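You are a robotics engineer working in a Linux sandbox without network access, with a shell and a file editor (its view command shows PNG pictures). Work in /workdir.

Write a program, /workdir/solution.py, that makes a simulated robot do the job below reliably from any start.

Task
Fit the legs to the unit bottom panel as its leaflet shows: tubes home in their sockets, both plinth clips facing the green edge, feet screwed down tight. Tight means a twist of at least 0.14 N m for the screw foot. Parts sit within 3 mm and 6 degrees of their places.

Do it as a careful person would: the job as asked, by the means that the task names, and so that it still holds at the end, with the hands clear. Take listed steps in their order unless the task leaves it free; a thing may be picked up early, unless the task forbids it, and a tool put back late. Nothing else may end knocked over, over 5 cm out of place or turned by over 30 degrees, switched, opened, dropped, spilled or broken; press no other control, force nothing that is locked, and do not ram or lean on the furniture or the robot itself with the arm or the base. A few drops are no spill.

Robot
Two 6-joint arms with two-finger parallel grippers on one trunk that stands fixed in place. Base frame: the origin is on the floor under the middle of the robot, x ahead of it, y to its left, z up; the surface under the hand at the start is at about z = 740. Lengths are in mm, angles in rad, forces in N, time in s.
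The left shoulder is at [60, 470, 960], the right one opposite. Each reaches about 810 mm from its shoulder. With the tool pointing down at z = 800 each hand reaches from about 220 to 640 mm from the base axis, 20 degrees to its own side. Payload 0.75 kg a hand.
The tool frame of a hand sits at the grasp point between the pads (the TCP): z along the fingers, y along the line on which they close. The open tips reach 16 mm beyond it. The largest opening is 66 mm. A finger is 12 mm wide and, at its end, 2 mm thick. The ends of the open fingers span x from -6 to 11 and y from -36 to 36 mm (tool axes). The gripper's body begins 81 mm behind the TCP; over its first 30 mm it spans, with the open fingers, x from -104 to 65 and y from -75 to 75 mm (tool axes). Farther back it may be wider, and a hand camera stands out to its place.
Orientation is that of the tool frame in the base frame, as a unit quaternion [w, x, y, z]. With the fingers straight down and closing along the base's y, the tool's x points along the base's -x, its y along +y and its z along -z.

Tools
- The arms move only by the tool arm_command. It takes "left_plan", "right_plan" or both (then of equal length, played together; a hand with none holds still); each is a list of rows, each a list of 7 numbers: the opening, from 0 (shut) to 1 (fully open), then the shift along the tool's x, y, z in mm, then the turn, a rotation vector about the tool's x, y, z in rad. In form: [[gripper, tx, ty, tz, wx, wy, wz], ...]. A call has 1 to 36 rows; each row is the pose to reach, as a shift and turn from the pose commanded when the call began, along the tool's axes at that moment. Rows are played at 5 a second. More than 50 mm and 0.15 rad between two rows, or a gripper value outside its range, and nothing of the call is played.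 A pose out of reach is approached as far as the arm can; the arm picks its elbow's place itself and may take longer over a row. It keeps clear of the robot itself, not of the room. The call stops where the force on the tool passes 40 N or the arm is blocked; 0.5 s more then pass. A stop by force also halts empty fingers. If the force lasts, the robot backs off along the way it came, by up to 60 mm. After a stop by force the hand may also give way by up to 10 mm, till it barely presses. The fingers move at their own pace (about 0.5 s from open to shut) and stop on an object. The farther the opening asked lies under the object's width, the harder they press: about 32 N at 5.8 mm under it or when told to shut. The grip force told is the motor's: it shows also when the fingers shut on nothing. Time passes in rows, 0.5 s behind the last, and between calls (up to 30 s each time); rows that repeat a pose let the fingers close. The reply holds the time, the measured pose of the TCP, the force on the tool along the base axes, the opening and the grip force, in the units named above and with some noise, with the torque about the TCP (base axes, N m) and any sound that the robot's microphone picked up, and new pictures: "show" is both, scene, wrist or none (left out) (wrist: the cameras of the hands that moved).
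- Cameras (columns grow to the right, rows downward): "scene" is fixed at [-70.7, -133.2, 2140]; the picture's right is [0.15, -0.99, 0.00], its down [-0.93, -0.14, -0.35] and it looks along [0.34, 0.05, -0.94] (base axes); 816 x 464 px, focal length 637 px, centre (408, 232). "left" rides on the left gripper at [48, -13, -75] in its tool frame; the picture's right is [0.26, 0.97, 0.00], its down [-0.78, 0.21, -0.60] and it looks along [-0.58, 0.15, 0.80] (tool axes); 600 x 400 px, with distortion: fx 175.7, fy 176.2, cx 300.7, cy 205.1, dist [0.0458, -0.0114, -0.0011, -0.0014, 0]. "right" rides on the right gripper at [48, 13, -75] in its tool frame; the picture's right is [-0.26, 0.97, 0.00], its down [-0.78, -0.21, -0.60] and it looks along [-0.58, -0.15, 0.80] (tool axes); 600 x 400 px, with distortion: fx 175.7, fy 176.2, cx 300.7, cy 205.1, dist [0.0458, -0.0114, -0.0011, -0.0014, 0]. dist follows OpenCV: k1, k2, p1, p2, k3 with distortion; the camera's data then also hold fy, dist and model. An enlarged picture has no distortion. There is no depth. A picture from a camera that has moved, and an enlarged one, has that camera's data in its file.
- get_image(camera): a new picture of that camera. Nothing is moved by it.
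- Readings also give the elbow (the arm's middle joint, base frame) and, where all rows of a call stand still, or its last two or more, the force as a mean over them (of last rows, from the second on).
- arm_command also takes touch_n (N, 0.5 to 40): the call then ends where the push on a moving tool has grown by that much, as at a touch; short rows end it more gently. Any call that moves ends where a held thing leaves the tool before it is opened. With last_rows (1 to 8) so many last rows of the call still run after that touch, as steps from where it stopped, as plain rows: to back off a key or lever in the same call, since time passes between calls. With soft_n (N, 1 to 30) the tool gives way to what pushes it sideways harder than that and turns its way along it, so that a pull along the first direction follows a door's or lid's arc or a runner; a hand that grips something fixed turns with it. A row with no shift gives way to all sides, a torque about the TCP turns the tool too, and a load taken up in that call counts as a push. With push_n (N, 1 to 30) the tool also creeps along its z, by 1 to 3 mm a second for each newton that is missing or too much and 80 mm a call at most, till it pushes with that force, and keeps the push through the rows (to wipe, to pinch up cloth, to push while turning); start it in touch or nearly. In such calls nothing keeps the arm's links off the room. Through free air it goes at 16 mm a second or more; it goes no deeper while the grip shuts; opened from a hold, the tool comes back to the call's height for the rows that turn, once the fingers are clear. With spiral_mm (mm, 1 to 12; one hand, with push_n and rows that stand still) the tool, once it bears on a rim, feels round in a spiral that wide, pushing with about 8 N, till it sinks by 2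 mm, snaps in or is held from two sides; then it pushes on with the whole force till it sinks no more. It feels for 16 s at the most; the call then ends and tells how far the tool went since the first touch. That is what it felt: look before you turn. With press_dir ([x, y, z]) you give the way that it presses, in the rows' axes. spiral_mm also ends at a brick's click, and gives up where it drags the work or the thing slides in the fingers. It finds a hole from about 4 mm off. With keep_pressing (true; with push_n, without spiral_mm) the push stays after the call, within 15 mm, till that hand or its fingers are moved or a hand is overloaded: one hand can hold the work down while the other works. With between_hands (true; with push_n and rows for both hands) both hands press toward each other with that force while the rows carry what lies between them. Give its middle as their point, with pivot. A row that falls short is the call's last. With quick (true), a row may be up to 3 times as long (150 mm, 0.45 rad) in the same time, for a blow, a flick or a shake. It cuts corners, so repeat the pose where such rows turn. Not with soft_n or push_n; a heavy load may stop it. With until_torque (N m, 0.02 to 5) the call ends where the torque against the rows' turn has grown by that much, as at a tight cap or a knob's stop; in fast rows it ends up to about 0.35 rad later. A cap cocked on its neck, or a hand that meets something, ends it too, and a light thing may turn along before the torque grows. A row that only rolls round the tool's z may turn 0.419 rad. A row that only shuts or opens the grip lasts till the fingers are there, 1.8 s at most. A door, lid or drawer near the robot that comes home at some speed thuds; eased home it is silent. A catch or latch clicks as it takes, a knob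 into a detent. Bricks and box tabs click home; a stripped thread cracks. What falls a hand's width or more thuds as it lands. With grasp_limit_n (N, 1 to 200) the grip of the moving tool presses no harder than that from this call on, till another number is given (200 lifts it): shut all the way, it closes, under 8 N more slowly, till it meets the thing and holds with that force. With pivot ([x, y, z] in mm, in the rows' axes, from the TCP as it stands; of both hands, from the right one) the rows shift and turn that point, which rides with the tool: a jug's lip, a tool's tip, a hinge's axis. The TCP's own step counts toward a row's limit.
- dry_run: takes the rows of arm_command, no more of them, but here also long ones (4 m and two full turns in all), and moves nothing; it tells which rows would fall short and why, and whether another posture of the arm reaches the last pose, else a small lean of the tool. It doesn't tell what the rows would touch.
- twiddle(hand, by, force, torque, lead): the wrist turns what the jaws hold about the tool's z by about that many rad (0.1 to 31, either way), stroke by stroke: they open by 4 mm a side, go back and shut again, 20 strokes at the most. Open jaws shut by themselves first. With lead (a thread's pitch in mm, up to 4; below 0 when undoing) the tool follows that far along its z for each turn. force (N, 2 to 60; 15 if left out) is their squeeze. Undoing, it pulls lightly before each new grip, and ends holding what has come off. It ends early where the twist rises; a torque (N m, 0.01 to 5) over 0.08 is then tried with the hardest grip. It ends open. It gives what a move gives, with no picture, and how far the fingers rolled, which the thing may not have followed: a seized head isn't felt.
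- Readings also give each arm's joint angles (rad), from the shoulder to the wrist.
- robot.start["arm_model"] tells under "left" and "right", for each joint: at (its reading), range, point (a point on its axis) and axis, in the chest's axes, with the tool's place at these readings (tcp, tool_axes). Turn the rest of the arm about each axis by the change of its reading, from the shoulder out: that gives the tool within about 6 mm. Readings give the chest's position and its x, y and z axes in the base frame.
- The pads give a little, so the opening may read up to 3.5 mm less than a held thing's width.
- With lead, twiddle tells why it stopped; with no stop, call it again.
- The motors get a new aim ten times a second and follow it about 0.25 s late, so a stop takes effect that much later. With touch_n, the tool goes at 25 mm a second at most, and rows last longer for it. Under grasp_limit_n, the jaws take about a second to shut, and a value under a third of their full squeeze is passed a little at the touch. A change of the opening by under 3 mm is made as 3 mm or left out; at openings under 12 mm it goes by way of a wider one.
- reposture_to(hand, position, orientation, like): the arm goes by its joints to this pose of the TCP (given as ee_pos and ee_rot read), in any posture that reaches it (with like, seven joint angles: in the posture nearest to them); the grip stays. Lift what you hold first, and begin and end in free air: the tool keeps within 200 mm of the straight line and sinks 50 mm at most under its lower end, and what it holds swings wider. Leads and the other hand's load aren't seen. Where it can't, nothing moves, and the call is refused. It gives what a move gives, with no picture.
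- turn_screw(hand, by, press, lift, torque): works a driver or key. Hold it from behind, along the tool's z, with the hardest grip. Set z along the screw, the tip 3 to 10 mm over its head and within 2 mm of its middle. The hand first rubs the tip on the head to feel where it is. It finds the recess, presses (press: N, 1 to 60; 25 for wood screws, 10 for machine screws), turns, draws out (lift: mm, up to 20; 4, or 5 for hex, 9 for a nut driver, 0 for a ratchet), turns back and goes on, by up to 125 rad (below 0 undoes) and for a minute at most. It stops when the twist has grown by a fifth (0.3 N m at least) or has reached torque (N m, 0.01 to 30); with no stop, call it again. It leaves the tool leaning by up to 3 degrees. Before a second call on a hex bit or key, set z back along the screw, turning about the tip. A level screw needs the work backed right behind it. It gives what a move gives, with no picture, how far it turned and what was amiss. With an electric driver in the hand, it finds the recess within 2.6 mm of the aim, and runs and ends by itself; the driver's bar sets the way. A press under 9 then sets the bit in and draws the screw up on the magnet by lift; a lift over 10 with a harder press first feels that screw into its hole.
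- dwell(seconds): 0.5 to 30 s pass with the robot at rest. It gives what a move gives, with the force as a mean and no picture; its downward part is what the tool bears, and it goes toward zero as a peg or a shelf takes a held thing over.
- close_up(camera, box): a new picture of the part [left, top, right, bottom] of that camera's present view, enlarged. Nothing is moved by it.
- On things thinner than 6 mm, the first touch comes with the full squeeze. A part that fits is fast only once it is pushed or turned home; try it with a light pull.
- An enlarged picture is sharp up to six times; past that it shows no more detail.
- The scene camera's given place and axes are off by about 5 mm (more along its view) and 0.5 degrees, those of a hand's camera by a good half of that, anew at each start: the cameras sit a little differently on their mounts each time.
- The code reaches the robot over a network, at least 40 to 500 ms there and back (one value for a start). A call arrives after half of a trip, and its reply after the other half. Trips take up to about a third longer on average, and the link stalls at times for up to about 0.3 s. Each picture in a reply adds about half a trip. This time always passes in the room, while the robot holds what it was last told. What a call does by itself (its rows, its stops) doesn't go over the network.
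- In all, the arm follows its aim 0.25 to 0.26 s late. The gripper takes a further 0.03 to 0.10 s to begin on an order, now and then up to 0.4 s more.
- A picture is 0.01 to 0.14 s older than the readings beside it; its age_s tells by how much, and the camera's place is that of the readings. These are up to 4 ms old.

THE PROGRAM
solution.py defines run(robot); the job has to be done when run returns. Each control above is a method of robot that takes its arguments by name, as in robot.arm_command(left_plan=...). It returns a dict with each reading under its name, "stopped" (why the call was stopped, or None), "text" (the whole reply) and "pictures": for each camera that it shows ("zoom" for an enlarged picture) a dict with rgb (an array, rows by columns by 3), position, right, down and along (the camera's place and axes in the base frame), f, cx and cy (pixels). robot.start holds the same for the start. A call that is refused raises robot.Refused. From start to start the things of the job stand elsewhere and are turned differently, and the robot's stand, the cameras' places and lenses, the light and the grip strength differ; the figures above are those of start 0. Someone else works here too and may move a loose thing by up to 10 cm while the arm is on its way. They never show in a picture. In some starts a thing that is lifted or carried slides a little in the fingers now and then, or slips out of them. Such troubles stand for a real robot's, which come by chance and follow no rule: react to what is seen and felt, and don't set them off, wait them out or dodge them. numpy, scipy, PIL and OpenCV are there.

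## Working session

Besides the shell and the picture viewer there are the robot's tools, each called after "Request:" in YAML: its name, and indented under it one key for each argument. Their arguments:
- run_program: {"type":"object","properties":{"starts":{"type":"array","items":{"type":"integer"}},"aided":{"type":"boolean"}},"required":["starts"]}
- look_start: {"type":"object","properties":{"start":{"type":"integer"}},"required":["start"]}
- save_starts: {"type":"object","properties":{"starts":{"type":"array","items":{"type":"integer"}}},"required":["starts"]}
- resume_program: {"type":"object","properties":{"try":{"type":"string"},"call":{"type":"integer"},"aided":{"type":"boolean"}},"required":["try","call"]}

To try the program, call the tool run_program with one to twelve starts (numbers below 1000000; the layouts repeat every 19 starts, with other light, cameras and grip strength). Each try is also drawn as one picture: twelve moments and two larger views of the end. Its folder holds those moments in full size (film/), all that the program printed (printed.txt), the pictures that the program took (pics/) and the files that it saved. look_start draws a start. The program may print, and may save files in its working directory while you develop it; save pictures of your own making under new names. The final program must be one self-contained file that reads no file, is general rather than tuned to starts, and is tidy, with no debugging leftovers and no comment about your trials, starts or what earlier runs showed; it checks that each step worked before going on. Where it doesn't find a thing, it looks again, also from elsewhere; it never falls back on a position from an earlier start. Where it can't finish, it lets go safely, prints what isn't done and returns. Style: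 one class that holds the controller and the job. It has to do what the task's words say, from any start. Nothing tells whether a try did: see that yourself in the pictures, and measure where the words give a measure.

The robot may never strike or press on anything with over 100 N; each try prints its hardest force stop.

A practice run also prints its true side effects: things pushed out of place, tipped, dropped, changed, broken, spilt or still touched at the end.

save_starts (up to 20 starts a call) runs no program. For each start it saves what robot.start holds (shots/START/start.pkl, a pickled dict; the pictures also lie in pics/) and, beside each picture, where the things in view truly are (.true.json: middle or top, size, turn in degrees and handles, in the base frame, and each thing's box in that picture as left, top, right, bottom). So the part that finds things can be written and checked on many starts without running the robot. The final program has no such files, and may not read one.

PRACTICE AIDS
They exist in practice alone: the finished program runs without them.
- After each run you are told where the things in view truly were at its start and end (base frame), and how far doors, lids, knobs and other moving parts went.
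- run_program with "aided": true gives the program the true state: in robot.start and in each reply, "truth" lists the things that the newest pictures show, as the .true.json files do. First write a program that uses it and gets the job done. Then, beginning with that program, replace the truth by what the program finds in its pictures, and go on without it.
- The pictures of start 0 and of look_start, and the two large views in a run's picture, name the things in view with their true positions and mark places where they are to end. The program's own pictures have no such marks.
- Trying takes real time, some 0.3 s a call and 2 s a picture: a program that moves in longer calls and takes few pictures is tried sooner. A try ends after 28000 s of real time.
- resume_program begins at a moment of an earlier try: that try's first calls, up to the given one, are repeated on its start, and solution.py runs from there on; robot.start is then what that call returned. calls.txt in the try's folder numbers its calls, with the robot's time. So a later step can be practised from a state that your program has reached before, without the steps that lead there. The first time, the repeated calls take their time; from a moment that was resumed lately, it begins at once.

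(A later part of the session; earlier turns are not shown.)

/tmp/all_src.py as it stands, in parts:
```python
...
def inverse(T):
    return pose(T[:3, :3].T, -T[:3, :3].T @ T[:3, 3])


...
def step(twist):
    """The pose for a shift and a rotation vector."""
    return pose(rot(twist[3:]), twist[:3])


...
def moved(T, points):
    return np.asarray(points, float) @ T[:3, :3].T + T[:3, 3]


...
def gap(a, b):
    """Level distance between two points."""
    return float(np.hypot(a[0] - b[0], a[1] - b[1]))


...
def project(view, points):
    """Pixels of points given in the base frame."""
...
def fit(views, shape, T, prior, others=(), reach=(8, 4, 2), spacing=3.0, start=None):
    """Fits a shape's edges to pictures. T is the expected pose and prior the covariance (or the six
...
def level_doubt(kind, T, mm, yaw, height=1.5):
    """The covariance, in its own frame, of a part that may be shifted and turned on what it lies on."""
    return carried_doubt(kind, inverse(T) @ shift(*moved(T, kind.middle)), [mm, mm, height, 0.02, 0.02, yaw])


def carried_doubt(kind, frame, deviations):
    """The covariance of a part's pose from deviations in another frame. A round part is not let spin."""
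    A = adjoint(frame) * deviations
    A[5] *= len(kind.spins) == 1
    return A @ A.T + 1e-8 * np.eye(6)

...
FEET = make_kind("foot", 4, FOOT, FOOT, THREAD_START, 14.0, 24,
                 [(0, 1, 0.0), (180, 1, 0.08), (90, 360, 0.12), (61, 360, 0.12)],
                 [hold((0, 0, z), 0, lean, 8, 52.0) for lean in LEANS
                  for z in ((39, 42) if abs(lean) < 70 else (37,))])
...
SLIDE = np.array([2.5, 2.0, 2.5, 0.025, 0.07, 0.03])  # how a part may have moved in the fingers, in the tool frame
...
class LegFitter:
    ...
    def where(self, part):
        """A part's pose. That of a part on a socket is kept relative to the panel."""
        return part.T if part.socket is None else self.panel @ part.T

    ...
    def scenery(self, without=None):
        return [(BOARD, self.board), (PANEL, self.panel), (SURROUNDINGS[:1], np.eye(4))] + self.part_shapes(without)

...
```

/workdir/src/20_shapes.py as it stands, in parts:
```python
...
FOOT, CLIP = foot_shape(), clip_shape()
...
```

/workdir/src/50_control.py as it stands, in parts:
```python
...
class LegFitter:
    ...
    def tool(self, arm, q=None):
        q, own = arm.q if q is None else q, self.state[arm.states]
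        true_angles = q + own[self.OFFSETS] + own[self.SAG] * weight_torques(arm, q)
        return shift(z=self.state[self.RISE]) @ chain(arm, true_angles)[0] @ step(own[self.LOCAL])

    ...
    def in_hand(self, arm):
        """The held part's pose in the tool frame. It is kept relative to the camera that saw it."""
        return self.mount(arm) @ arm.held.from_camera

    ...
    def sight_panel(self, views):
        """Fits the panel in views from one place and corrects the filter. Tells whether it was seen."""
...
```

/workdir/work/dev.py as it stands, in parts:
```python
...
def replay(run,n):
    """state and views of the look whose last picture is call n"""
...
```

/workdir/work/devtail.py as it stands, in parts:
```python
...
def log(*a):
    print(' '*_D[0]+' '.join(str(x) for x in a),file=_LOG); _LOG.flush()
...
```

```bash
cd /workdir && cat src/65_find.py src/70_handle.py
```

```text
    # ------------------------------------------------------------ finding the parts

    def part_shapes(self, without=None):
        """The shapes and poses of the parts, held ones too, apart from one."""
        return ([(part.kind.outline, self.where(part)) for part in self.parts if part is not without]
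                + [(arm.held.part.kind.outline, self.tool(arm) @ self.in_hand(arm)) for arm in self.arms
                   if arm.held and arm.held.part is not without])

    def scenery(self, without=None):
        return [(BOARD, self.board), (PANEL, self.panel), (SURROUNDINGS[:1], np.eye(4))] + self.part_shapes(without)

    def floor_heights(self, spots, with_racks):
        """The height of what a part would stand on at each spot. An upright one goes into a rack's holes."""
        heights = np.full(len(spots), TABLE_Z)
        for block in bulk(BOARD[:3 if with_racks else 1], self.board) + bulk(PANEL[:1], self.panel):
            over = distances(block, np.c_[spots[:, :2], np.full(len(spots), block.T[2, 3])]) < 12
            heights[over] = np.maximum(heights[over], block.T[2, 3] + block.half[2])
        return heights

    def likely_spots(self, views, images, kind, area):
        """Spots in an area (a frame and its half sizes), best first, where something unknown stands out."""
        spots = area[0] @ grid_about(np.eye(4), (*area[1], 0), (8, 8, 1))
        spots[:, 2, 3] = self.floor_heights(spots[:, :3, 3], False)
        total, weight = 0.0, 0.5
        for view, image in zip(views, images):
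            values, seen = values_at(view, image.spots, image.free, spots, np.outer(kind.probes, UP))
            seen = seen * nearness(view, spots[:, None, :3, 3])
            total, weight = total + np.sqrt(values) * seen, weight + seen
        score, chosen = (total / weight).max(1), []
        for k in np.argsort(-score)[:np.count_nonzero(score > 0.15)]:
            if all(gap(spots[k, :3, 3], at) > 36 for at in chosen):
                chosen.append(spots[k, :3, 3])
        return chosen

    def taken(self, points):
        """Which of these points lie in or at a known part."""
        blocks = [b for part in self.parts for b in bulk(part.kind.hull, self.where(part))] + bulk(PANEL[1:], self.panel)
        return np.min([distances(b, points) for b in blocks], 0) < 12

    def identify(self, views, images, kind, at, rest):
        """The best match near a spot of a part that rests in a given way."""
        def merit(k):
            probes = values_at(views[k], images[k].free, images[k].free, shift(*at)[None], kind.corners)[1]
            return probes.mean() * nearness(views[k], at)
        chosen = [k for k in sorted(range(len(views)), key=merit)[::-1][:4] if merit(k) > 0.15]
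        if not chosen:
            return Record(score=0.0)
        views, images = [views[k] for k in chosen], [images[k] for k in chosen]
        spots = grid_about(shift(*at), (32, 32, 0), (4, 4, 1))[:, :3, 3]
        spots[:, 2] = self.floor_heights(spots, rest.T[2, 2] < 0.99)
        scores, poses = sweep(views, images, kind.outline, spots, [upright([0, 0, 0], a) @ rest.T for a in rest.yaws])
        scores[self.taken(poses[:, :3, :3] @ kind.middle + poses[:, :3, 3])] = 0
        doubts = sum(gap(at, phantom) < 40 for phantom in self.phantoms)
        return Record(score=scores.max() - rest.rarity - 0.1 * doubts, T=poses[scores.argmax()], views=views)

    def find_parts(self, views, kind, area):
        """Looks in an area for the parts of a kind that are missing: upright ones first, and sure matches first."""
        def add(matches, least):
            for match in sorted(matches, key=lambda m: -m.score):
                if match.score > least and self.missing(kind) and not self.taken(moved(match.T, kind.middle)):
                    T = fit(match.views, kind.outline, match.T, level_doubt(kind, match.T, 4.0, 0.15), self.scenery(), (4, 2)).T
                    self.parts.append(Record(kind=kind, T=T, socket=None, done=False, moves=0, inspected=False,
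                                             failures=np.zeros((2, len(kind.holds)))))
                    self.trace(kind, match, T, True)
        known = [(PANEL[1:], self.panel), (LEAFLET, self.leaflet)] + self.part_shapes()
        images, matches = [search_images(view, known, kind.cue) for view in views], []
        spots = self.likely_spots(views, images, kind, area)[:20]
        for rest in kind.rests:
            if self.missing(kind):
                matches += [self.identify(views, images, kind, at, rest) for at in spots if not self.taken(at + 15 * UP)]
                add(matches, SURE_MATCH)
        add(matches, FAIR_MATCH)

    def missing(self, kind):
        return kind.count - sum(part.kind is kind for part in self.parts + [a.held.part for a in self.arms if a.held])

    def refit(self, part, views, mm=4.0, height=1.5):
        """Measures a known part anew, and tells what share of its edges was found."""
        kind, T = part.kind, self.where(part)
        found = locate(views, kind.outline, T, level_doubt(kind, T, mm, 0.1, height), self.scenery(part))
        if found.share > PRESENT:
            part.T = found.T if part.socket is None else inverse(self.panel) @ found.T
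        return found.share

    def in_plain_sight(self, view, part):
        points, eye = moved(self.where(part), part.kind.corners), view.T[:3, 3]
        distance = np.linalg.norm(points - eye, axis=1)
        clear = cast(self.part_shapes(part) + [(PANEL[1:], self.panel)] + view.screens, eye, unit(points - eye))[0] > distance
        return distance.mean() < 340 and (clear & in_picture(view, project(view, points), 10)).mean() > 0.8

    def review(self, view, but=None):
        """Measures the loose parts that are in plain sight, and forgets those that are not there."""
        loose = [part for part in self.parts if part.socket is None and part is not but]
        gone = [part for part in loose if self.in_plain_sight(view, part) and self.refit(part, [view]) < ABSENT]
        for part in gone:
            self.forget(part)

    def forget(self, part):
        self.last_seen = self.where(part)[:3, 3]
        self.parts = [other for other in self.parts if other is not part]

    def look_about(self, arm, outlooks):
        """Views from poses given by their place beside the panel's middle, their heading and their lean."""
        self.make_way_for(arm)
        views = []
        for x, y, z, heading, lean in outlooks:
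            T = pose(attitude(arm.side * heading * DEG, lean * DEG), self.panel[:3, 3] + [x, arm.side * y, z])
            self.travel(arm, self.raised(arm, T, 0))
            views.append(self.picture(arm))
            views[-1].sighted = self.sight_panel(views[-1:])
        return views

    def find_panel(self, views, looks):
        """Guesses the panel's place from some views, and measures it from the outlooks of arms.
        Gives the new views. Of its two ends, the one nearer to the former green edge is taken for that."""
        for attempt in range(3):
            guess = max((guess_panel(self.placed(view)) for view in views), key=lambda guess: guess[1])[0]
            if self.panel is not None and guess[:3, 0] @ self.panel[:3, 0] < 0:
                guess = guess @ upright([0, 0, 0], np.pi)
            self.panel = guess
            self.doubt_panel(20.0, 0.1)
            views = [view for arm, outlooks in looks for view in self.look_about(arm, outlooks)]
            if sum(view.sighted for view in views) > len(views) / 2:
                return [self.placed(view) for view in views]
        raise Trouble("the panel was not found")

    def survey(self):
        """Finds the panel, the board, the leaflet and the parts, and with that learns both arms' errors."""
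        views = [self.view_of(self.robot.start["pictures"][arm.name], arm) for arm in self.arms]
        views.append(self.view_of(self.robot.start["pictures"]["scene"]))
        for arm in self.arms:
            self.take_posture(arm, self.home(arm))
        views = self.find_panel(views + [self.picture()], [(arm, OUTLOOKS) for arm in self.arms[::-1]])
        if sum(green_edge_lead(view, self.panel) for view in views) < 0:
            signs = np.ones(len(self.state))
            signs[self.PANEL] = -1, -1, 1
            self.panel, self.doubt = self.panel @ upright([0, 0, 0], np.pi), self.doubt * np.outer(signs, signs)
        board = find_board(views, self.panel[:3, 3])
        self.board, self.leaflet = board, find_leaflet(views, board)
        for kind in KINDS:
            self.find_parts(views, kind, (self.board @ shift(70), (240, 480)))

    def search(self):
        """Looks for the missing parts, first on the side where one was last seen."""
        views = []
        for arm in sorted(self.arms, key=lambda arm: gap(arm.shoulder, self.last_seen)):
            for outlooks in (OUTLOOKS, MORE_OUTLOOKS):
                if any(self.missing(kind) for kind in KINDS):
                    for view in self.look_about(arm, outlooks):
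                        self.review(view)
                        views.append(view)
                    for kind in KINDS:
                        if self.missing(kind):
                            self.find_parts([self.placed(view) for view in views], kind, (shift(470), (290, 620)))

    # ------------------------------------------------------------ taking and placing

    def see(self, arm, points):
        """A picture from a hand's camera with a close-up of some points, with the panel sighted if it shows."""
        views = [self.picture(arm)]
        views += filter(None, [self.close_up(views[0], points)])
        views[0].sighted = self.sight_panel(views)
        return views

    def surround(self, part, T):
        return moved(T, part.kind.middle + 1.25 * (part.kind.corners - part.kind.middle))

    def inspect(self, arm, part, grasp, mm=4.0, height=1.5):
        """Looks at a part from behind a grasp, and measures it and its neighbours."""
        T = grasp @ shift(z=-LOOK_DISTANCE)
        self.travel(arm, self.raised(arm, T, max(0.0, SAFE_HEIGHT - T[2, 3])))
        views = self.see(arm, self.surround(part, self.where(part)))
        if part.socket is not None and not views[0].sighted:
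            raise Trouble("the panel is not where it was")
        if self.refit(part, views, mm, height) < PRESENT and self.refit(part, views, 3 * mm, 2 * height) < PRESENT:
            self.forget(part)
            self.phantoms += [] if part.inspected else [self.last_seen]
            raise Trouble(f"a {part.kind.name} is not where it was")
        part.inspected = True
        self.review(views[0], part)
        return views

    def tell_ends(self, tube, views):
        """Finds which end of a lying tube is the hexagonal one. Tells whether it is the one that was thought."""
        ends = [tube.T, tube.T @ pose(rot([np.pi, 0, 0]), [0, 0, TUBE_LENGTH])]
        shares = [self.fit_hexagon(views, T, self.scenery(tube)).share for T in ends]
        self.trace3(shares)
        tube.T = ends[int(shares[1] > shares[0] + 0.02)]
        return tube.T is ends[0]

    def best_spin(self, arm, poses, opening, blocks, rise):
        costs = pose_costs(arm, poses, opening, blocks, rise, 5.0)
        if not np.isfinite(costs.min()):
            raise Trouble("no room for the hand")
        return (costs + [0.3 * apart(self.tool(arm), T)[1] for T in poses]).argmin()

    def grasp_of(self, arm, part, hold):
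        poses = self.where(part) @ part.kind.spins @ hold.T
        return poses[self.best_spin(arm, poses, hold.width + LEAST_PLAY, self.obstacles(part), 30)]

    def best_opening(self, T, hold, without=None):
        """The opening that leaves the fingers the most room on both their sides."""
        openings = np.arange(min(FULL_OPENING, hold.width + 28), hold.width + LEAST_PLAY - 3, -3)
        room = room_left(HAND[:2], np.array([T] * len(openings)), self.obstacles(without), openings)
        return openings[(np.minimum(room, (openings[:, None] - hold.width) / 2 - 2).clip(None, 9).sum(1)).argmax()]

    def gripping(self, arm, hold):
        return max(hold.width - 4.5, 1.0) < arm.opening < hold.width + 1.5

    def grasp(self, arm, part, hold):
        """Goes to a part, looks at it and shuts the fingers on it."""
        self.make_way_for(arm)
        known = len(self.parts)
        views = self.inspect(arm, part, self.grasp_of(arm, part, hold))
        if len(self.parts) < known:
            raise Trouble("something has been moved")
        if part.kind is TUBES and self.where(part)[2, 2] < 0.5 and not self.tell_ends(part, views):
            raise Trouble("a tube lies the other way round")
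        T = self.grasp_of(arm, part, hold)
        self.set_opening(arm, self.best_opening(T, hold, part))
        self.travel(arm, T, 0.5)
        self.settle(arm, T, 1.8, tries=2)
        self.set_opening(arm, 0)
        if not self.gripping(arm, hold):
            self.let_go(arm, hold)
            raise Trouble(f"the fingers missed a {part.kind.name}")
        G = inverse(self.tool(arm)) @ self.where(part)
        G[1, 3] -= (inverse(self.tool(arm)) @ T)[1, 3]
        self.forget(part)
        arm.held = Record(part=part, hold=hold, shape=part.kind.outline, from_camera=inverse(self.mount(arm)) @ G,
                          measured=False)

    def let_go(self, arm, hold):
        self.set_opening(arm, min(self.best_opening(self.tool(arm), hold), 6 * hold.width))
        arm.held = None

    def measure_hold(self, arm, views):
        """Finds how the held part sits in the fingers. What was measured before stands unless the picture
        speaks clearly against it."""
        held, kind = arm.held, arm.held.part.kind
        if not self.gripping(arm, held.hold):
            raise Trouble(f"the {kind.name} has slipped")
        T, others = views[0].T @ held.from_camera, self.scenery(held.part)
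        prior = carried_doubt(kind, inverse(self.in_hand(arm)), SLIDE)
        found = locate(views, held.shape, T, prior, others, 1.5)
        if found.share < 0.7:
            found = max(found, locate(views, held.shape, T, 9 * prior, others, 1.5), key=lambda found: found.share)
        if held.measured:
            same = fit(views, held.shape, T, prior / 200, others, (4, 3), 1.5)
            found = same if same.share > found.share - 0.08 else found
        self.trace4(arm, found, T)
        if found.share < PRESENT:
            raise Trouble(f"the {kind.name} does not show in the fingers")
        held.from_camera, held.measured = inverse(views[0].T) @ found.T, True

    def fit_hexagon(self, views, T, others):
        prior = np.array([1.5, 1.5, 1.5, 0.02, 0.02, 0.25])
        return max((fit(views, TUBE, T @ upright([0, 0, 0], a * DEG), prior, others, (10, 5, 3), 1.5) for a in (0, 20, 40)),
                   key=lambda found: found.share)

    def measure_hexagon(self, arm, views):
        """Finds how the hexagon of the held tube is turned."""
        found = self.fit_hexagon(views, views[0].T @ arm.held.from_camera, self.scenery(arm.held.part))
        arm.held.from_camera, arm.held.shape = inverse(views[0].T) @ found.T, TUBE

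    def see_hold(self, arm, more=()):
        """Looks at the held part, and at some more points, and measures how it is held."""
        views = self.see(arm, [*self.surround(arm.held.part, self.tool(arm) @ self.in_hand(arm)), *more])
        self.measure_hold(arm, views)
        return views

    def pick(self, move):
        arm, part = move.arm, move.part
        self.grasp(arm, part, move.hold)
        self.rise(arm, 35 + (0 if part.socket is None else part.kind.stroke))
        views = self.see_hold(arm)
        if part.kind is TUBES and move.socket is not None:
            self.measure_hexagon(arm, views)

    def seat_of(self, kind, socket):
        """Where a part comes to sit on a socket. Clips and feet go by the top of the tube there."""
        at = SOCKETS[socket] if kind is TUBES else moved(self.part_on(socket, TUBES).T, [0, 0, TUBE_LENGTH])[:2]
        return self.panel @ shift(*at, kind.seat)

    def lower(self, arm, goal, stroke):
        """Takes the held part down to its place, first just past the entry. Tells whether it got there."""
        for height, slack in ((stroke - 8, 4.5), (0, 3.0))[stroke == 0:]:
            if not self.line(arm, shift(z=height - 1) @ goal, 45, free=False):
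                return False
            if (self.tool(arm) @ self.in_hand(arm))[2, 3] - (goal @ self.in_hand(arm))[2, 3] > height + slack:
                return False
        return True

    def put(self, arm, socket, place=None):
        """Fits the held part on a socket, or stands it at a place."""
        part, hold, kind = arm.held.part, arm.held.hold, arm.held.part.kind
        stroke = 0 if socket is None else kind.stroke
        spins = kind.spins[::4] if kind is TUBES and stroke else kind.spins

        def goals():
            return (self.seat_of(kind, socket) if stroke else place) @ spins @ inverse(self.in_hand(arm))
        spin = self.best_spin(arm, goals(), hold.width + LEAST_PLAY, self.obstacles(), stroke + 15)
        self.travel(arm, self.raised(arm, goals()[spin], stroke + 20))
        for attempt in range(6):
            views = self.see_hold(arm, self.surround(part, shift(z=stroke / 2) @ goals()[spin] @ self.in_hand(arm)))
            if stroke and not views[0].sighted:
                raise Trouble("the panel is not where it was")
            if stroke and kind is not TUBES and self.refit(self.part_on(socket, TUBES), views, 1.2) < PRESENT:
                raise Trouble("the tube does not show")
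            goal, end = goals()[spin], self.in_hand(arm)[:3, 3]
            off = gap(moved(self.tool(arm), end), moved(goal, end))
            self.travel(arm, shift(z=stroke + 7) @ goal, 0.3)
            self.settle(arm, shift(z=stroke + 7) @ goal, 0.6 if stroke else 3, point=end, tries=3)
            if off > 8 and stroke:
                continue
            if self.lower(arm, goal, stroke) or not stroke:
                break
            self.doubt_panel(1.0, 0.005)
            self.line(arm, shift(z=stroke + 12) @ goal, 60)
        else:
            raise Trouble(f"the {kind.name} does not go on")
        if not self.gripping(arm, hold):
            raise Trouble(f"the {kind.name} has slipped")
        T = goal @ self.in_hand(arm)
        self.let_go(arm, hold)
        part.T, part.socket, part.moves = inverse(self.panel) @ T if stroke else T, socket, part.moves + 1
        part.failures[:] = 0
        self.parts.append(part)
        if stroke:
            self.doubt_panel(1.0, 0.005)
        self.inspect(arm, part, goal, *((1.5, 4.0) if stroke else (4.0, 1.5)))
        if stroke and part.T[2, 3] > kind.seat + 4:
            part.T, part.socket = self.where(part), None
            raise Trouble(f"the {kind.name} is not home")
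```

```bash
cd /workdir && cat src/75_screw.py src/80_job.py work/devtail.py work/x1.py work/dev.py; cat work/lg.sh work/ed.py
```

```text
    # ------------------------------------------------------------ screwing

    def turning_window(self, foot):
        """The arm and the grasps, clockwise round a foot, that make the quickest stroke. Where an upright hand
        does not reach, a leaning one swings round the foot."""
        blocks, options = self.obstacles(foot), []
        for lean in range(0, 60, 5):
            grasps = np.array([hold((0, 0, 37), -heading, lean, 5, 2 * FOOT_RADIUS).T for heading in range(0, 720, 5)])
            poses = self.panel @ shift(*foot.T[:2, 3], THREAD_END) @ grasps
            for arm in self.arms:
                good = pose_costs(arm, poses, FULL_OPENING, blocks, 25) < 18
                good[1:] &= np.abs(np.diff(angles_for(arm, poses)[0], axis=0)).max(1) < 0.3
                for run in np.split(np.arange(len(good)), np.flatnonzero(~good)):
                    if len(run) > 5:
                        seconds = 3 / ((len(run) - 2) * 5 * DEG) + (3.0 + lean / 40 if lean else 1.0)
                        options.append((seconds, arm, grasps[run[1:]]))
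        if not options:
            raise Trouble("no hand can turn the foot")
        return min(options, key=lambda option: option[0])[1:]

    def swing(self, arm, foot, grasp, angle, sink=0.0, **options):
        """Turns the hand clockwise about a foot's axis, from a grasp on. Tells whether nothing stopped it."""
        if grasp[2, 2] < -0.999:
            return self.play(arm, [arm.sent @ upright([0, 0, 0], angle * k / 3) for k in (1, 2, 3)], **options)
        axis = self.panel @ shift(*foot.T[:3, 3])
        leg = [self.motor_angles(arm, axis @ upright([0, 0, -sink * share], -angle * share) @ grasp)
               for share in np.linspace(0, 1, 13)]
        return self.follow(arm, self.paced(arm, np.array(leg), 1.0), **options)

    def screw(self, arm, foot, grasps, most):
        """Turns a foot on, stroke by stroke, by that angle at most. Tells whether it came up tight, which is
        when two strokes running are stopped by the twist."""
        window, turned, stops = (len(grasps) - 1) * 5 * DEG, 0.0, 0
        self.set_opening(arm, FULL_OPENING)
        self.travel(arm, self.panel @ shift(*foot.T[:3, 3]) @ grasps[0], 0.5)
        while stops < 2 and (turned < most or stops):
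            self.settle(arm, self.panel @ shift(*foot.T[:3, 3]) @ grasps[0], 1.5, 1.5, tries=2)
            self.set_opening(arm, TURNING_GRIP)
            before = bearing(self.tool(arm)[:3, 1])
            free = self.swing(arm, foot, grasps[0], window, min(window * PITCH / (2 * np.pi), foot.T[2, 3] - THREAD_END),
                              until_torque=TIGHT_TWIST)
            angle = window if free else (before - bearing(self.tool(arm)[:3, 1]) + 0.05) % (2 * np.pi) - 0.05
            stops = 0 if free else 1 + (stops if angle < 35 * DEG else 0)
            turned += angle
            self.trace2(arm, angle, free)
            foot.T[2, 3] = max(THREAD_END, foot.T[2, 3] - angle * PITCH / (2 * np.pi))
            if stops == 2:
                self.swing(arm, foot, upright([0, 0, 0], -angle) @ grasps[0], -HEX_PLAY)
            self.set_opening(arm, FULL_OPENING)
            if stops < 2 and not self.swing(arm, foot, upright([0, 0, 0], -angle) @ grasps[0], -angle):
                raise Trouble("stopped between two strokes: " + self.reply["stopped"])
        self.doubt_panel(3.0, 0.02)
        return stops == 2

    def tighten(self, socket):
        foot, tight = self.part_on(socket, FEET), False
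        arm, grasps = self.turning_window(foot)
        self.make_way_for(arm)
        for attempt in range(5):
            self.inspect(arm, foot, self.panel @ shift(*foot.T[:3, 3]) @ grasps[len(grasps) // 2 * (attempt == 0)])
            left = foot.T[2, 3] - THREAD_END
            if tight and left < 1.5:
                return
            tight = self.screw(arm, foot, grasps, (max(left, 0) / PITCH + 0.6) * 2 * np.pi)
        raise Trouble("the foot does not come up tight")

    # ------------------------------------------------------------ after a mishap

    def set_aside(self, arm):
        """Puts the held part down at the free place that is easiest to reach as it is held."""
        kind, hold = arm.held.part.kind, arm.held.hold
        places = np.array(self.spare_places(kind, kind.rests[:2]))
        poses = places[:, None] @ kind.spins @ inverse(self.in_hand(arm))
        costs = pose_costs(arm, poses, hold.width + LEAST_PLAY, self.obstacles(), 20, 5.0).min(1)
        self.put(arm, None, places[(costs + 6 * (places[:, 2, 3] < PANEL_Z - 1) + 12 * (places[:, 2, 2] < 0.9)).argmin()])

    def lay_down(self, arm):
        """Lowers what is held, unseen, till it touches a free place, and lets it go."""
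        kind, hold, now = arm.held.part.kind, arm.held.hold, self.tool(arm)
        places = self.spare_places(kind, kind.rests[1:2]) or [self.panel]
        place = min(places, key=lambda T: gap(T[:3, 3], now[:3, 3]) + 10 * abs(T[2, 3] - PANEL_Z - 15))
        corners = moved(now @ self.in_hand(arm), kind.corners)
        floor = moved(place, kind.corners)[:, 2].min()
        T = shift(*(moved(place, kind.middle) - corners.mean(0))[:2], floor - corners[:, 2].min()) @ now
        self.travel(arm, self.raised(arm, T, 40), 0.5)
        self.line(arm, T, 25, free=False, touch_n=10)
        self.last_seen = T[:3, 3]
        self.let_go(arm, hold)

    def draw_back(self, arm):
        """Lifts a hand clear of all parts. An empty one first opens, in case it is shut on something fixed."""
        if arm.held and not self.gripping(arm, arm.held.hold):
            self.last_seen, arm.held = self.tool(arm)[:3, 3], None
        if not arm.held and arm.grip < 0.99:
            self.set_opening(arm, min(FULL_OPENING, arm.opening + 12))
        lowest = moved(self.tool(arm), np.vstack([patch.points for patch in self.skin_of(arm)]))[:, 2].min()
        if lowest < PANEL_Z + 145:
            self.rise(arm, PANEL_Z + 150 - lowest, 60)

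    def check_panel(self, arm):
        """Makes sure where the panel is, and finds it anew if it has been moved."""
        self.doubt_panel(4.0, 0.03)
        views = self.look_about(arm, OUTLOOKS[-1:])
        if not views[0].sighted:
            views = self.find_panel(views + [self.picture()], [(arm, OUTLOOKS[::3])])
        self.review(views[-1])

    def recover(self):
        """Gets both hands empty and clear, and the panel's place sure again."""
        for arm in self.arms:
            self.draw_back(arm)
        arm = min(self.arms, key=lambda arm: gap(self.tool(arm)[:3, 3], self.panel[:3, 3]) - 1000 * bool(arm.held))
        self.check_panel(arm)
        if arm.held:
            arm.held.part.failures += 0.5
            self.set_aside(arm) if arm.held.part.failures.min() < 1.4 else self.lay_down(arm)

    def persist(self, action, *arguments):
        """Does a step, and after a mishap puts things in order and does it again."""
        in_order = True
        for attempt in range(ATTEMPTS):
            try:
                if not in_order and self.board is not None:
                    self.recover()
                return action(*arguments)
            except (Trouble, self.robot.Refused) as trouble:
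                self.trace5(trouble)
                in_order, reason = False, str(trouble)
        raise Trouble(reason)

    # ------------------------------------------------------------ the job

    def bring(self, kind, socket):
        """Gets a part of a kind onto a socket. A grasp that has failed is less likely to be chosen again."""
        for attempt in range(6):
            if self.part_on(socket, kind):
                self.part_on(socket, kind).done = True
                return
            self.search()
            move = self.plan_move(kind, socket)
            if move is None:
                raise Trouble(f"no {kind.name} is within reach")
            move.part.failures[move.index] += 4
            self.pick(move)
            self.put(move.arm, move.socket, move.T)
        raise Trouble(f"no {kind.name} gets to its socket")

    def fit_foot(self, kind, socket):
        self.bring(kind, socket)
        self.tighten(socket)

    def steps(self):
        """The leaflet's steps; within each, the sockets that are farthest from where the parts lie go first."""
        return [(kind, socket) for kind, arm in ((TUBES, self.arms[0]), (CLIPS, self.arms[0]), (FEET, self.arms[1]))
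                for socket in sorted(range(kind.count), key=lambda k: -gap(moved(self.panel, [*SOCKETS[k], 0]), arm.shoulder))]

    def do_job(self):
        if self.board is None:
            self.persist(self.survey)
        for kind, socket in self.steps():
            if not (kind is FEET and self.part_on(socket, kind) and self.part_on(socket, kind).T[2, 3] < THREAD_END + 1.5):
                self.persist(self.fit_foot if kind is FEET else self.bring, kind, socket)
        self.make_way_for(None)


import pickle, time, traceback, os, io
np.set_printoptions(precision=1,suppress=True,linewidth=200)
_LOG=open('log.txt','w')
_D=[0]
def log(*a):
    print(' '*_D[0]+' '.join(str(x) for x in a),file=_LOG); _LOG.flush()
class _P(pickle.Pickler):
    def persistent_id(s,o):
        for n,k in (('TUBES',TUBES),('CLIPS',CLIPS),('FEET',FEET)):
            if o is k: return n
class _U(pickle.Unpickler):
    def persistent_load(s,n): return globals()[n]
def _dumps(o):
    b=io.BytesIO(); _P(b).dump(o); return b.getvalue()
def _state(J): return {k:v for k,v in J.__dict__.items() if k!='robot' and k!='reply' and not callable(v)}
class Rec:
    def __init__(s, robot):
        s.r = robot; s.start = robot.start; s.Refused = robot.Refused; s.log = [('start', {}, robot.start, None, 0)]; s.job=None; s.truth=robot.start.get('truth'); s.n=0; s.t=0; s.np=0
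    def __getattr__(s, n):
        f = getattr(s.r, n)
        def g(**k):
            snap=s.job and n in ('get_image','close_up') and _dumps(_state(s.job))
            s.n+=1
            r = f(**k); s.log.append((n, k, r, snap, s.n)); s.t=r.get('time_s',s.t); s.np+=bool(snap)
            if r.get('truth') and n!='close_up': s.truth=r['truth']
            if r.get('stopped'): log('#%d STOPPED'%s.n,r['stopped'][:230])
            for key in r:
                if 'sound' in key or 'heard' in key: log('#%d'%s.n,key,r[key])
            return r
        return g
    def save(s):
        pickle.dump(s.log, open('log.pkl', 'wb'))
    def mark(s,name=None,**extra):
        open('mark_%s.pkl'%(name or s.n),'wb').write(_dumps((s.n,_state(s.job),extra))); log('MARK',s.n,'t=%d'%s.t)
    def restore(s,path):
        s.n,d,extra=_U(open(path,'rb')).load(); J=LegFitter.__new__(LegFitter); J.__dict__.update(d); J.robot=s; J.reply=s.start; s.job=J; return J,extra
def true_panel(things):
    t=[t for t in things if t['name']=='unit bottom panel'][0]
    return upright([*t['centre'][:2],PANEL_Z],(t['yaw']+90)*DEG)
_NAMES=dict(tube='leg tube',clip='plinth clip',foot='screw foot')
def _truth(J,kind,T):
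    """believed minus true middle (panel-relative), and the truth"""
    th=J.robot.truth
    if not th: return ''
    try: J._tp=true_panel(th)[:3,3]
    except IndexError: pass
    c=moved(T,kind.middle)-(J.panel[:3,3]-getattr(J,'_tp',J.panel[:3,3]))
    ts=[t for t in th if t['name']==_NAMES[kind.name]]
    if not ts: return 'no truth'
    t=min(ts,key=lambda t:np.linalg.norm(t['centre']-c)); s='err%s tilt %d/%s'%(c-t['centre'],np.arccos(min(1,T[2,2]))/DEG,t['tilt'])
    if T[2,2]>.9 and kind is not FEET: s+=' yawerr %.1f'%(wrap(bearing(T[:3,0])/DEG-t['yaw']-90,60 if kind is TUBES else 360))
    return s
def _wrap(name,before=None,after=None,indent=False):
    f=getattr(LegFitter,name,None)
    if f is None: return
    def g(J,*a,**k):
        c=before(J,*a,**k) if before else None
        _D[0]+=indent
        try: r=f(J,*a,**k)
        finally: _D[0]-=indent
        if after: after(J,r,c,*a,**k)
        return r
    setattr(LegFitter,name,g)
_last=[None]
_locate=locate
def locate(*a,**k):
    r=_locate(*a,**k); _last[0]=r; r.d=twist_of(inverse(a[2])@r.T)*[1,1,1,57,57,57]; return r
def _f(): r=_last[0]; return '%.2f/%d %s'%(r.share,r.seen,r.d)
def _miss(J,arm,T,pt=(0,0,0)): return np.r_[moved(J.tool(arm),pt)-moved(T,pt),apart(J.tool(arm),T)[1]/DEG]
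LegFitter.trace=lambda J,kind,m,T,added: added and log('found',kind.name,'%.2f'%m.score,moved(T,kind.middle),'up %.1f'%T[2,2])
LegFitter.trace2=lambda J,a,angle,free: log('#%d stroke %d'%(J.robot.n,angle/DEG),free,'F',a.force,'M',a.torque*100,'t',J.robot.t)
_wrap('turning_window',None,lambda J,r,c,f:log('window',r[0].name,'lean %d'%(np.arccos(-r[1][0][2,2]-1e-12)/DEG),5*len(r[1])))
_wrap('bring',lambda J,kind,s:log('BRING',kind.name,s),indent=True)
_wrap('plan_move',lambda J,*a:J.robot.mark(),lambda J,m,c,*a:log('plan',m and (m.arm.name,'lean %d w %d'%(m.hold.lean/DEG,m.hold.width),'cost %.1f'%m.cost,moved(J.where(m.part),m.part.kind.middle),'->',m.socket,None if m.T is None else moved(m.T,m.part.kind.middle))))
_wrap('tighten',lambda J,*a:(J.robot.mark(),log('TIGHTEN',*a)),indent=True)
_wrap('search',lambda J:any(J.missing(k) for k in KINDS) and log('SEARCH',[J.missing(k) for k in KINDS]),indent=True)
_wrap('recover',lambda J:log('RECOVER'),indent=True)
LegFitter.trace3=lambda J,s: log('ends',np.round(s,2).tolist())
LegFitter.trace4=lambda J,a,f,T: log('hold %.2f/%d'%(f.share,f.seen),twist_of(inverse(T)@f.T)*[1,1,1,57,57,57],_truth(J,a.held.part.kind,f.T))
LegFitter.trace5=lambda J,t: log('TROUBLE #%d'%J.robot.n,str(t)[:150])
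_wrap('put',lambda J,*a:log('put #%d'%J.robot.n),indent=True)
_wrap('sight_panel',None,lambda J,r,c,v:log('#%d panel'%J.robot.n,r,_f()))
_wrap('refit',None,lambda J,r,c,p,v,*a:log('refit' if len(v)>1 else ' other',p.kind.name,_f(),_truth(J,p.kind,J.where(p))))
_wrap('measure_hexagon',None,lambda J,r,c,a,v:log('hex',_truth(J,TUBES,J.tool(a)@J.in_hand(a))))
_wrap('settle',lambda J,a,T,*x,**k:(J.robot.n,_miss(J,a,T,k.get('point',(0,0,0)))),lambda J,r,c,a,T,*x,**k:log('settle',c[1],'->',J.robot.n-c[0],_miss(J,a,T,k.get('point',(0,0,0)))))
_wrap('lower',None,lambda J,r,c,a,T,s:log('#%d lower'%J.robot.n,r,_miss(J,a,T,J.in_hand(a)[:3,3]),'F',a.force))
_wrap('set_opening',lambda J,a,o:J.robot.n,lambda J,r,c,a,o:J.robot.n>c and log('opening',o,a.opening,J.reply[a.name+'_finger_force']))
def run(robot):
    rb=Rec(robot); t0=time.process_time()
    try: experiment(rb)
    except Exception: log(traceback.format_exc()); print(traceback.format_exc()[-200:])
    finally:
        rb.save(); log('END calls',rb.n,'pics',rb.np,'t',rb.t,'cpu %d'%(time.process_time()-t0))
        if rb.job: rb.mark('end')
def experiment(rb):
    J=LegFitter(rb); rb.job=J; J.do_job()

def run_up(J,arm,T,on=0.0,speed=25):
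    q=J.motor_angles(arm,T); top=J.motor_angles(arm,shift(z=12)@T); way=np.where(q>top,1,-1)
    top=q-way*np.maximum(np.abs(q-top),0.008)
    rows=[(arm.q+top)/2,top,top]+[top+(q-top)*s for s in (0.3,0.6,0.85,1)]
    rows+=[J.motor_angles(arm,shift(z=-d)@T) for d in (spaced(0,on,2.5)[1:] if on else [])]
    ok=J.follow(arm,rows+rows[-1:])
    if not on: J.learn_trailing(arm,1.0)
def experiment(rb):
    J,_=rb.restore(MARK)
    m=J.plan_move(TUBES,SOCK); J.pick(m); arm=m.arm; part=arm.held.part
    spins=TUBES.spins[::4]
    goals=lambda: J.seat_of(TUBES,SOCK)@spins@inverse(J.in_hand(arm))
    spin=J.best_spin(arm,goals(),44,J.obstacles(),37)
    J.travel(arm,J.raised(arm,goals()[spin],42))
    look=lambda: J.see_hold(arm,J.surround(part,shift(z=11)@goals()[spin]@J.in_hand(arm)))
    look()
    def where():
        d=inverse(J.seat_of(TUBES,SOCK))@J.tool(arm)@J.in_hand(arm); return np.r_[d[:3,3]-[0,0,22],d[:2,2]/DEG,wrap(bearing(d[:3,0])/DEG,60)].round(2).tolist()
    for k in range(5):
        run_up(J,arm,shift(z=22+15)@goals()[spin]); log('X runup',where())
    T=J.tool(arm)
    for d in (1,2,3,5,8):
        J.follow(arm,[J.motor_angles(arm,shift(z=-d)@T)]); log('X on',d,where())
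    for k in range(3):
        run_up(J,arm,shift(z=22+15)@goals()[spin],on=6); log('X through',where())
    for k in range(2):
        run_up(J,arm,shift(z=22+3)@goals()[spin]); log('X low',where()); look(); log('X seen',where())
    for k,(x,y) in enumerate([(0,0)]+[(r*np.cos(a),r*np.sin(a)) for r in (1,2) for a in np.arange(8)*np.pi/4]):
        G=J.panel[:3,:3]@[x,y,25]
        run_up(J,arm,shift(*G)@goals()[spin]); a=where()
        run_up(J,arm,shift(*G)@goals()[spin],on=8); log('X try %.1f %.1f'%(x,y),a[:3],where()[:3],arm.force)
        J.line(arm,shift(z=34)@goals()[spin],60)
        if k%4==0: look()
MARK,SOCK='/workdir/runs/016_start13/mark_135.pkl',2
import glob, pickle, json, time, sys, os
import numpy as np
np.set_printoptions(precision=2,suppress=True,linewidth=200)
_src=''.join(open(_f).read() for _f in sorted(glob.glob('/workdir/src/[0-8]*.py')))
open('/tmp/all_src.py','w').write(_src)
exec(compile(_src,'/tmp/all_src.py','exec'))
def load_pic(path):
    p=json.load(open(path[:-4]+'.json')); p['rgb']=cv2.imread(path)[:,:,::-1].copy(); return p
def draw(view,things,scale=1,others=(),im=None,col=(0,255,0),spacing=2.0):
    if im is None: im=cv2.resize((view.rgb[:,:,::-1]**0.7*255).astype(np.uint8),None,fx=scale,fy=scale,interpolation=cv2.INTER_CUBIC)
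    for shape,T in things:
        e=visible_edges(view,shape,T,others,spacing)
        for u,v in project(view,moved(T,e.points)): cv2.circle(im,(int(((u+.5)*scale-.5)*16),int(((v+.5)*scale-.5)*16)),10,col,-1,cv2.LINE_AA,4)
    return im
def tile(ims,cols,out):
    h=max(i.shape[0] for i in ims); w=max(i.shape[1] for i in ims); rows=(len(ims)+cols-1)//cols
    M=np.zeros((rows*h,cols*w,3),np.uint8)
    for k,i in enumerate(ims):
        y,x=divmod(k,cols); M[y*h:y*h+i.shape[0],x*w:x*w+i.shape[1]]=i
    cv2.imwrite(out,M)
def read_pose(r,h):
    w,x,y,z=r[h+'_ee_rot']; return pose(Rotation.from_quat([x,y,z,w]).as_matrix(),r[h+'_ee_pos'])
def true_panel(things):
    t=[t for t in things if t['name']=='unit bottom panel'][0]
    return upright([*t['centre'][:2],PANEL_Z],(t['yaw']+90)*DEG)
def load_mark(path):
    n,d,extra=pickle.load(open(path,'rb')); J=LegFitter.__new__(LegFitter); J.__dict__.update(d); return J,extra
def load_log(run): return pickle.load(open(run+'/log.pkl','rb'))
def load_survey(run,mark='mark_end.pkl'):
    J,_=load_mark(run+'/'+mark); lg=load_log(run); views=[]; truth={}
    for i,(n,k,r,snap) in enumerate(lg):
        for t in r.get('truth') or []:
            if not any(t['name']==o['name'] and gap(t['centre'],o['centre'])<5 for o in truth.values()): truth[len(truth)]=t
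        if n=='get_image':
            c=k['camera']; a=None if c=='scene' else J.arms[c=='right']
            if a: a.opening=snap['opening'][c=='right']
            views.append(J.view_of(r['pictures'][c],a))
    truth=list(truth.values()); D=J.panel@inverse(true_panel(truth)); D=shift(*(J.panel[:3,3]-true_panel(truth)[:3,3]))
    return J,views,truth,D
def ortho(view,T,x0,x1,y0,y1,res=1.0):
    X,Y=np.meshgrid(np.arange(x1,x0,-res),np.arange(y1,y0,-res),indexing='ij')
    return (sample(view.rgb,project(view,moved(T,np.stack([X,Y,0*X],-1))))[:,:,::-1]**0.8*255).astype(np.uint8).copy()
def grid(im,x0,x1,y0,y1,res,st=20):
    for x in range(int(np.ceil(x0/st))*st,x1,st):
        r=int((x1-x)/res); cv2.line(im,(0,r),(im.shape[1],r),(255,255,0) if x%100 else (0,0,255),1) if x%100==0 else cv2.line(im,(0,r),(12,r),(255,255,0),1); cv2.putText(im,str(x),(12,r+3),0,0.35,(255,255,0))
    for y in range(int(np.ceil(y0/st))*st,y1,st):
        c=int((y1-y)/res); cv2.line(im,(c,0),(c,im.shape[0] if y%100==0 else 12),(0,0,255),1); cv2.putText(im,str(y),(c-10,22),0,0.33,(255,255,0))
    return im
import io
class _U(pickle.Unpickler):
    def persistent_load(s,n): return globals()[n]
_logs={}
def getlog(run):
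    if run not in _logs: _logs.clear(); _logs[run]={e[4]:e for e in load_log('/workdir/runs/'+run)}
    return _logs[run]
def replay(run,n):
    """state and views of the look whose last picture is call n"""
    lg=getlog(run)
    while not lg[n][3]: n-=1
    es=[lg[n-1],lg[n]] if lg[n][0]=='close_up' else [lg[n]]
    J=LegFitter.__new__(LegFitter); J.__dict__.update(_U(io.BytesIO(es[0][3])).load())
    for p in J.parts+[a.held.part for a in J.arms if a.held]: pass
    c=es[0][1]['camera']; arm=None if c=='scene' else J.arms[c=='right']
    views=[J.view_of(list(e[2]['pictures'].values())[0],arm) for e in es]
    J.truth=es[0][2].get('truth'); return J,arm,views
def getmark(run,n):
    k,d,extra=_U(open('/workdir/runs/%s/mark_%s.pkl'%(run,n),'rb')).load(); J=LegFitter.__new__(LegFitter); J.__dict__.update(d); return J
def bright(view,g=0.6,scale=1):
    return cv2.resize((view.rgb[:,:,::-1]**g*255).astype(np.uint8),None,fx=scale,fy=scale,interpolation=cv2.INTER_CUBIC)
for _n in ('trace','trace2','trace3','trace4','trace5'): setattr(LegFitter,_n,lambda *a:None)
#!/bin/bash
# lg.sh run [pattern to drop]
cut -c1-140 /workdir/runs/$1/log.txt | grep -v "^ *File\|^ *self\.\|~~\|^ *try:\|J=Leg\|^found\| other \|panel True\|opening\|MARK" | sed 's/array(//g; s/  */ /g'
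def edit(p,pairs):
    p='/workdir/'+p; s=open(p).read()
    for a,b in pairs:
        assert s.count(a)==1,(p,a,s.count(a))
        s=s.replace(a,b)
    open(p,'w').write(s)
def swap(p,a,b,new):
    """replace from marker a up to marker b (None: the end)"""
    p='/workdir/'+p; s=open(p).read(); i=s.index(a); j=len(s) if b is None else s.index(b,i+1)
    open(p,'w').write(s[:i]+new+s[j:])
```

```bash
cd /workdir && cat work/g1.py work/g2.py; cat work/par.sh; ls runs | tail -20; df -h /workdir | tail -1
```

```text
# gathers tube close-ups: (view, T, others, kind of look)
exec(open('/workdir/work/dev.py').read())
import re
data=[]
for run in ('015_start0','015_start14','015_start3'):
    lines=open('/workdir/runs/%s/log.txt'%run).read().split('\n')
    for i,l in enumerate(lines):
        m=re.match(r' *#(\d+) panel',l)
        if not m: continue
        n=int(m.group(1)); nxt=lines[i+1].split()
        if 'hex' in lines[i+2] or nxt[:2]==['refit','tube']:
            J,arm,views=replay(run,n); J.sight_panel(views); z=views[-1]
            if arm.held: p=arm.held.part; T=J.tool(arm)@J.in_hand(arm); prior=carried_doubt(p.kind,inverse(J.in_hand(arm)),SLIDE)
            else:
                p=min([p for p in J.parts if p.kind is TUBES],key=lambda p:np.linalg.norm(project(z,moved(J.where(p),p.kind.middle))-z.size/2)); T=J.where(p); prior=level_doubt(TUBES,T,4,.1,.005)
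            prior[5,5]=.3**2; rng=np.random.default_rng(0); L=np.linalg.cholesky(prior); oth=J.scenery(p)
            fs=[fit([z],TUBE,T,prior,oth,(16,8,4,2),1.5,T@step(.5*L@rng.standard_normal(6))) for k in range(10)]
            f=max(fs,key=lambda f:f.share); z.arm=None; print(run,n,bool(arm.held),p.socket,round(f.share,2),flush=True)
            data.append((z,T,prior,f.T,[o for o in oth if gap(o[1][:3,3],T[:3,3])<200 or len(o[0]) in(1,3,9)],bool(arm.held),p.socket))
pickle.dump(data,open('/tmp/tubes.pkl','wb'))
exec(open('/workdir/work/dev.py').read())
data=pickle.load(open('/tmp/tubes.pkl','rb'))
def shape(p):
    return [prism(polygon(p['rh'],6),p['z0'],p['hl'],BLACK,BLACK), cylinder(p['R'],p['hl'],p['L'],BLACK_TOP,BLACK,(polygon(p['rb'],32),HOLE,p['db']),bevel=p['bv'])]
poses=[d[3] for d in data]
def score(p,keep=False):
    sh=shape(p); tot=[]
    for k,(z,T,prior,_,oth,held,sock) in enumerate(data):
        f=fit([z],sh,T,prior,oth,(3,2),2.0,poses[k]); e=visible_edges(z,sh,f.T,oth,1.0)
        tg,nm,st=match_edges(z,e,f.T,3); miss=((tg-project(z,moved(f.T,e.points)))*nm).sum(1)
        tot.append(np.mean(np.exp(-miss**2/2/.8**2)*np.clip(st/.1,0,1)))
        if keep: poses[k]=f.T
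    return np.mean(tot)
p=dict(rh=17,hl=22,R=17,L=96,rb=10.8,db=1.5,bv=.35,z0=1.5); score(p,True); score(p,True); best=score(p,True); print(best,flush=True)
for it,g in enumerate((1,.6,.3)):
    for k,d in dict(z0=.6,rb=.3,db=.5,bv=.3,rh=.3).items():
        for s in (1,-1):
            n=0
            while True:
                q=dict(p); q[k]=round(p[k]+s*d*g,2)
                if q[k]<=0: break
                sc=score(q)
                if sc<=best: break
                p=q; best=score(p,True); n+=1
            if n: break
    print(p,round(best,3),flush=True)
print('seated z',np.round([(inverse(d[4][1][1])@F)[2,3] for d,F in zip(data,poses) if d[6] is not None],1))
print('standing z',np.round([F[2,3] for d,F in zip(data,poses) if d[6] is None and not d[5]],1))
#!/bin/bash
# par.sh script args...: runs the script on two halves of the args
s=$1; shift; n=$#; h=$(( (n+1)/2 )); a=("$@")
(OMP_NUM_THREADS=1 OPENBLAS_NUM_THREADS=1 python3 $s "${a[@]:0:h}" > /tmp/o1 2>&1 & OMP_NUM_THREADS=1 OPENBLAS_NUM_THREADS=1 python3 $s "${a[@]:h}" > /tmp/o2 2>&1; wait); cat /tmp/o1 /tmp/o2
014_start20
014_start21
014_start22
014_start23
014_start24
014_start25
014_start26
014_start27
014_start28
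014_start29
014_start30
015_start0
015_start10
015_start14
015_start3
016_start0
016_start13
016_start14
016_start2
017_start13
/dev/vda        252G  3.2G   78G   4% /
```

```bash
cd /workdir && cat > work/g6.py <<'E'
# gathers foot close-ups
exec(open('/workdir/work/dev.py').read())
import re
data=[]
for run in sys.argv[1:]:
    lines=open('/workdir/runs/%s/log.txt'%run).read().split('\n'); cnt=0
    for i,l in enumerate(lines):
        m=re.match(r' *#(\d+) panel',l)
        if not m: continue
        n=int(m.group(1)); nxt=lines[i+1].split()
        if nxt[:2]==['refit','foot'] or nxt[:1]==['hold']:
            J,arm,views=replay(run,n)
            if arm.held and arm.held.part.kind is not FEET: continue
            J.sight_panel(views); z=views[-1]
            if arm.held: p=arm.held.part; T=J.tool(arm)@J.in_hand(arm); prior=carried_doubt(p.kind,inverse(J.in_hand(arm)),SLIDE)
            else:
                p=min([p for p in J.parts if p.kind is FEET],key=lambda p:np.linalg.norm(project(z,moved(J.where(p),p.kind.middle))-z.size/2)); T=J.where(p); prior=level_doubt(FEET,T,4,.1,2)
            rng=np.random.default_rng(0); L=np.linalg.cholesky(prior); oth=J.scenery(p)
            fs=[fit([z],FOOT,T,prior,oth,(16,8,4,2),2,T@step(.5*L@rng.standard_normal(6))) for k in range(4)]
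            f=max(fs,key=lambda f:f.share); z.arm=None; print(run,n,bool(arm.held),p.socket,round(f.share,2),z.size,flush=True)
            z.rgb=z.rgb.astype(np.float16)
            data.append((z,T,prior,f.T,[o for o in oth if gap(o[1][:3,3],T[:3,3])<200 or len(o[0]) in(1,3,9)],bool(arm.held),p.socket))
pickle.dump(data,open('/tmp/feet_%s.pkl'%sys.argv[1],'wb'))
E
time work/par.sh work/g6.py 016_start0 016_start14 | awk '{printf "%s %s %s %s | ", $2,$3,$4,$5} END{print ""}'
```

```text
209 False None 0.59 | 214 True None 0.44 | 217 True None 0.62 | 223 True None 0.65 | 229 False None 0.67 | 233 False None 0.78 | 238 True None 0.66 | 241 True None 0.66 | 249 False 2 0.76 | 252 False 2 0.71 | 307 False 2 0.72 | 311 False None 0.43 | 316 True None 0.64 | 319 True None 0.67 | 329 False 0 0.67 | 333 False 0 0.76 | 384 False 0 0.72 | 388 False None 0.71 | 395 True None 0.76 | 398 True None 0.75 | 407 True None 0.77 | 415 False 3 0.71 | 418 False 3 0.62 | 472 False 3 0.77 | 476 False None 0.69 | 483 True None 0.75 | 486 True None 0.77 | 492 True None 0.76 | 498 False None 0.75 | 501 False None 0.72 | 506 True None 0.79 | 509 True None 0.79 | 515 True None 0.81 | 521 False None 0.83 | 524 False None 0.79 | 529 True None 0.76 | 532 True None 0.79 | 542 False 1 0.82 | 545 False 1 0.76 | 593 False 1 0.74 | 195 False None 0.76 | 201 True None 0.7 | 204 True None 0.7 | 210 True None 0.73 | 216 False None 0.7 | 221 False None 0.62 | 226 True None 0.67 | 229 True None 0.58 | 236 True None 0.57 | 246 False 3 0.69 | 249 False 3 0.51 | 300 False 3 0.62 | 304 False None 0.57 | 309 True None 0.41 | 312 True None 0.67 | 319 False 2 0.62 | 323 False 2 0.79 | 375 False 2 0.62 | 388 False 2 0.6 | 392 False None 0.58 | 398 True None 0.45 | 401 True None 0.59 | 410 False 1 0.5 | 414 False 1 0.64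 | 490 False 1 0.44 | 494 False None 0.78 | 499 True None 0.76 | 502 True None 0.66 | 508 True None 0.67 | 515 False None 0.74 | 518 False None 0.74 | 523 True None 0.74 | 526 True None 0.74 | 533 False 0 0.72 | 537 False 0 0.71 | 589 False 0 0.56 | 
real	0m15.212s
user	0m28.434s
sys	0m1.527s
```

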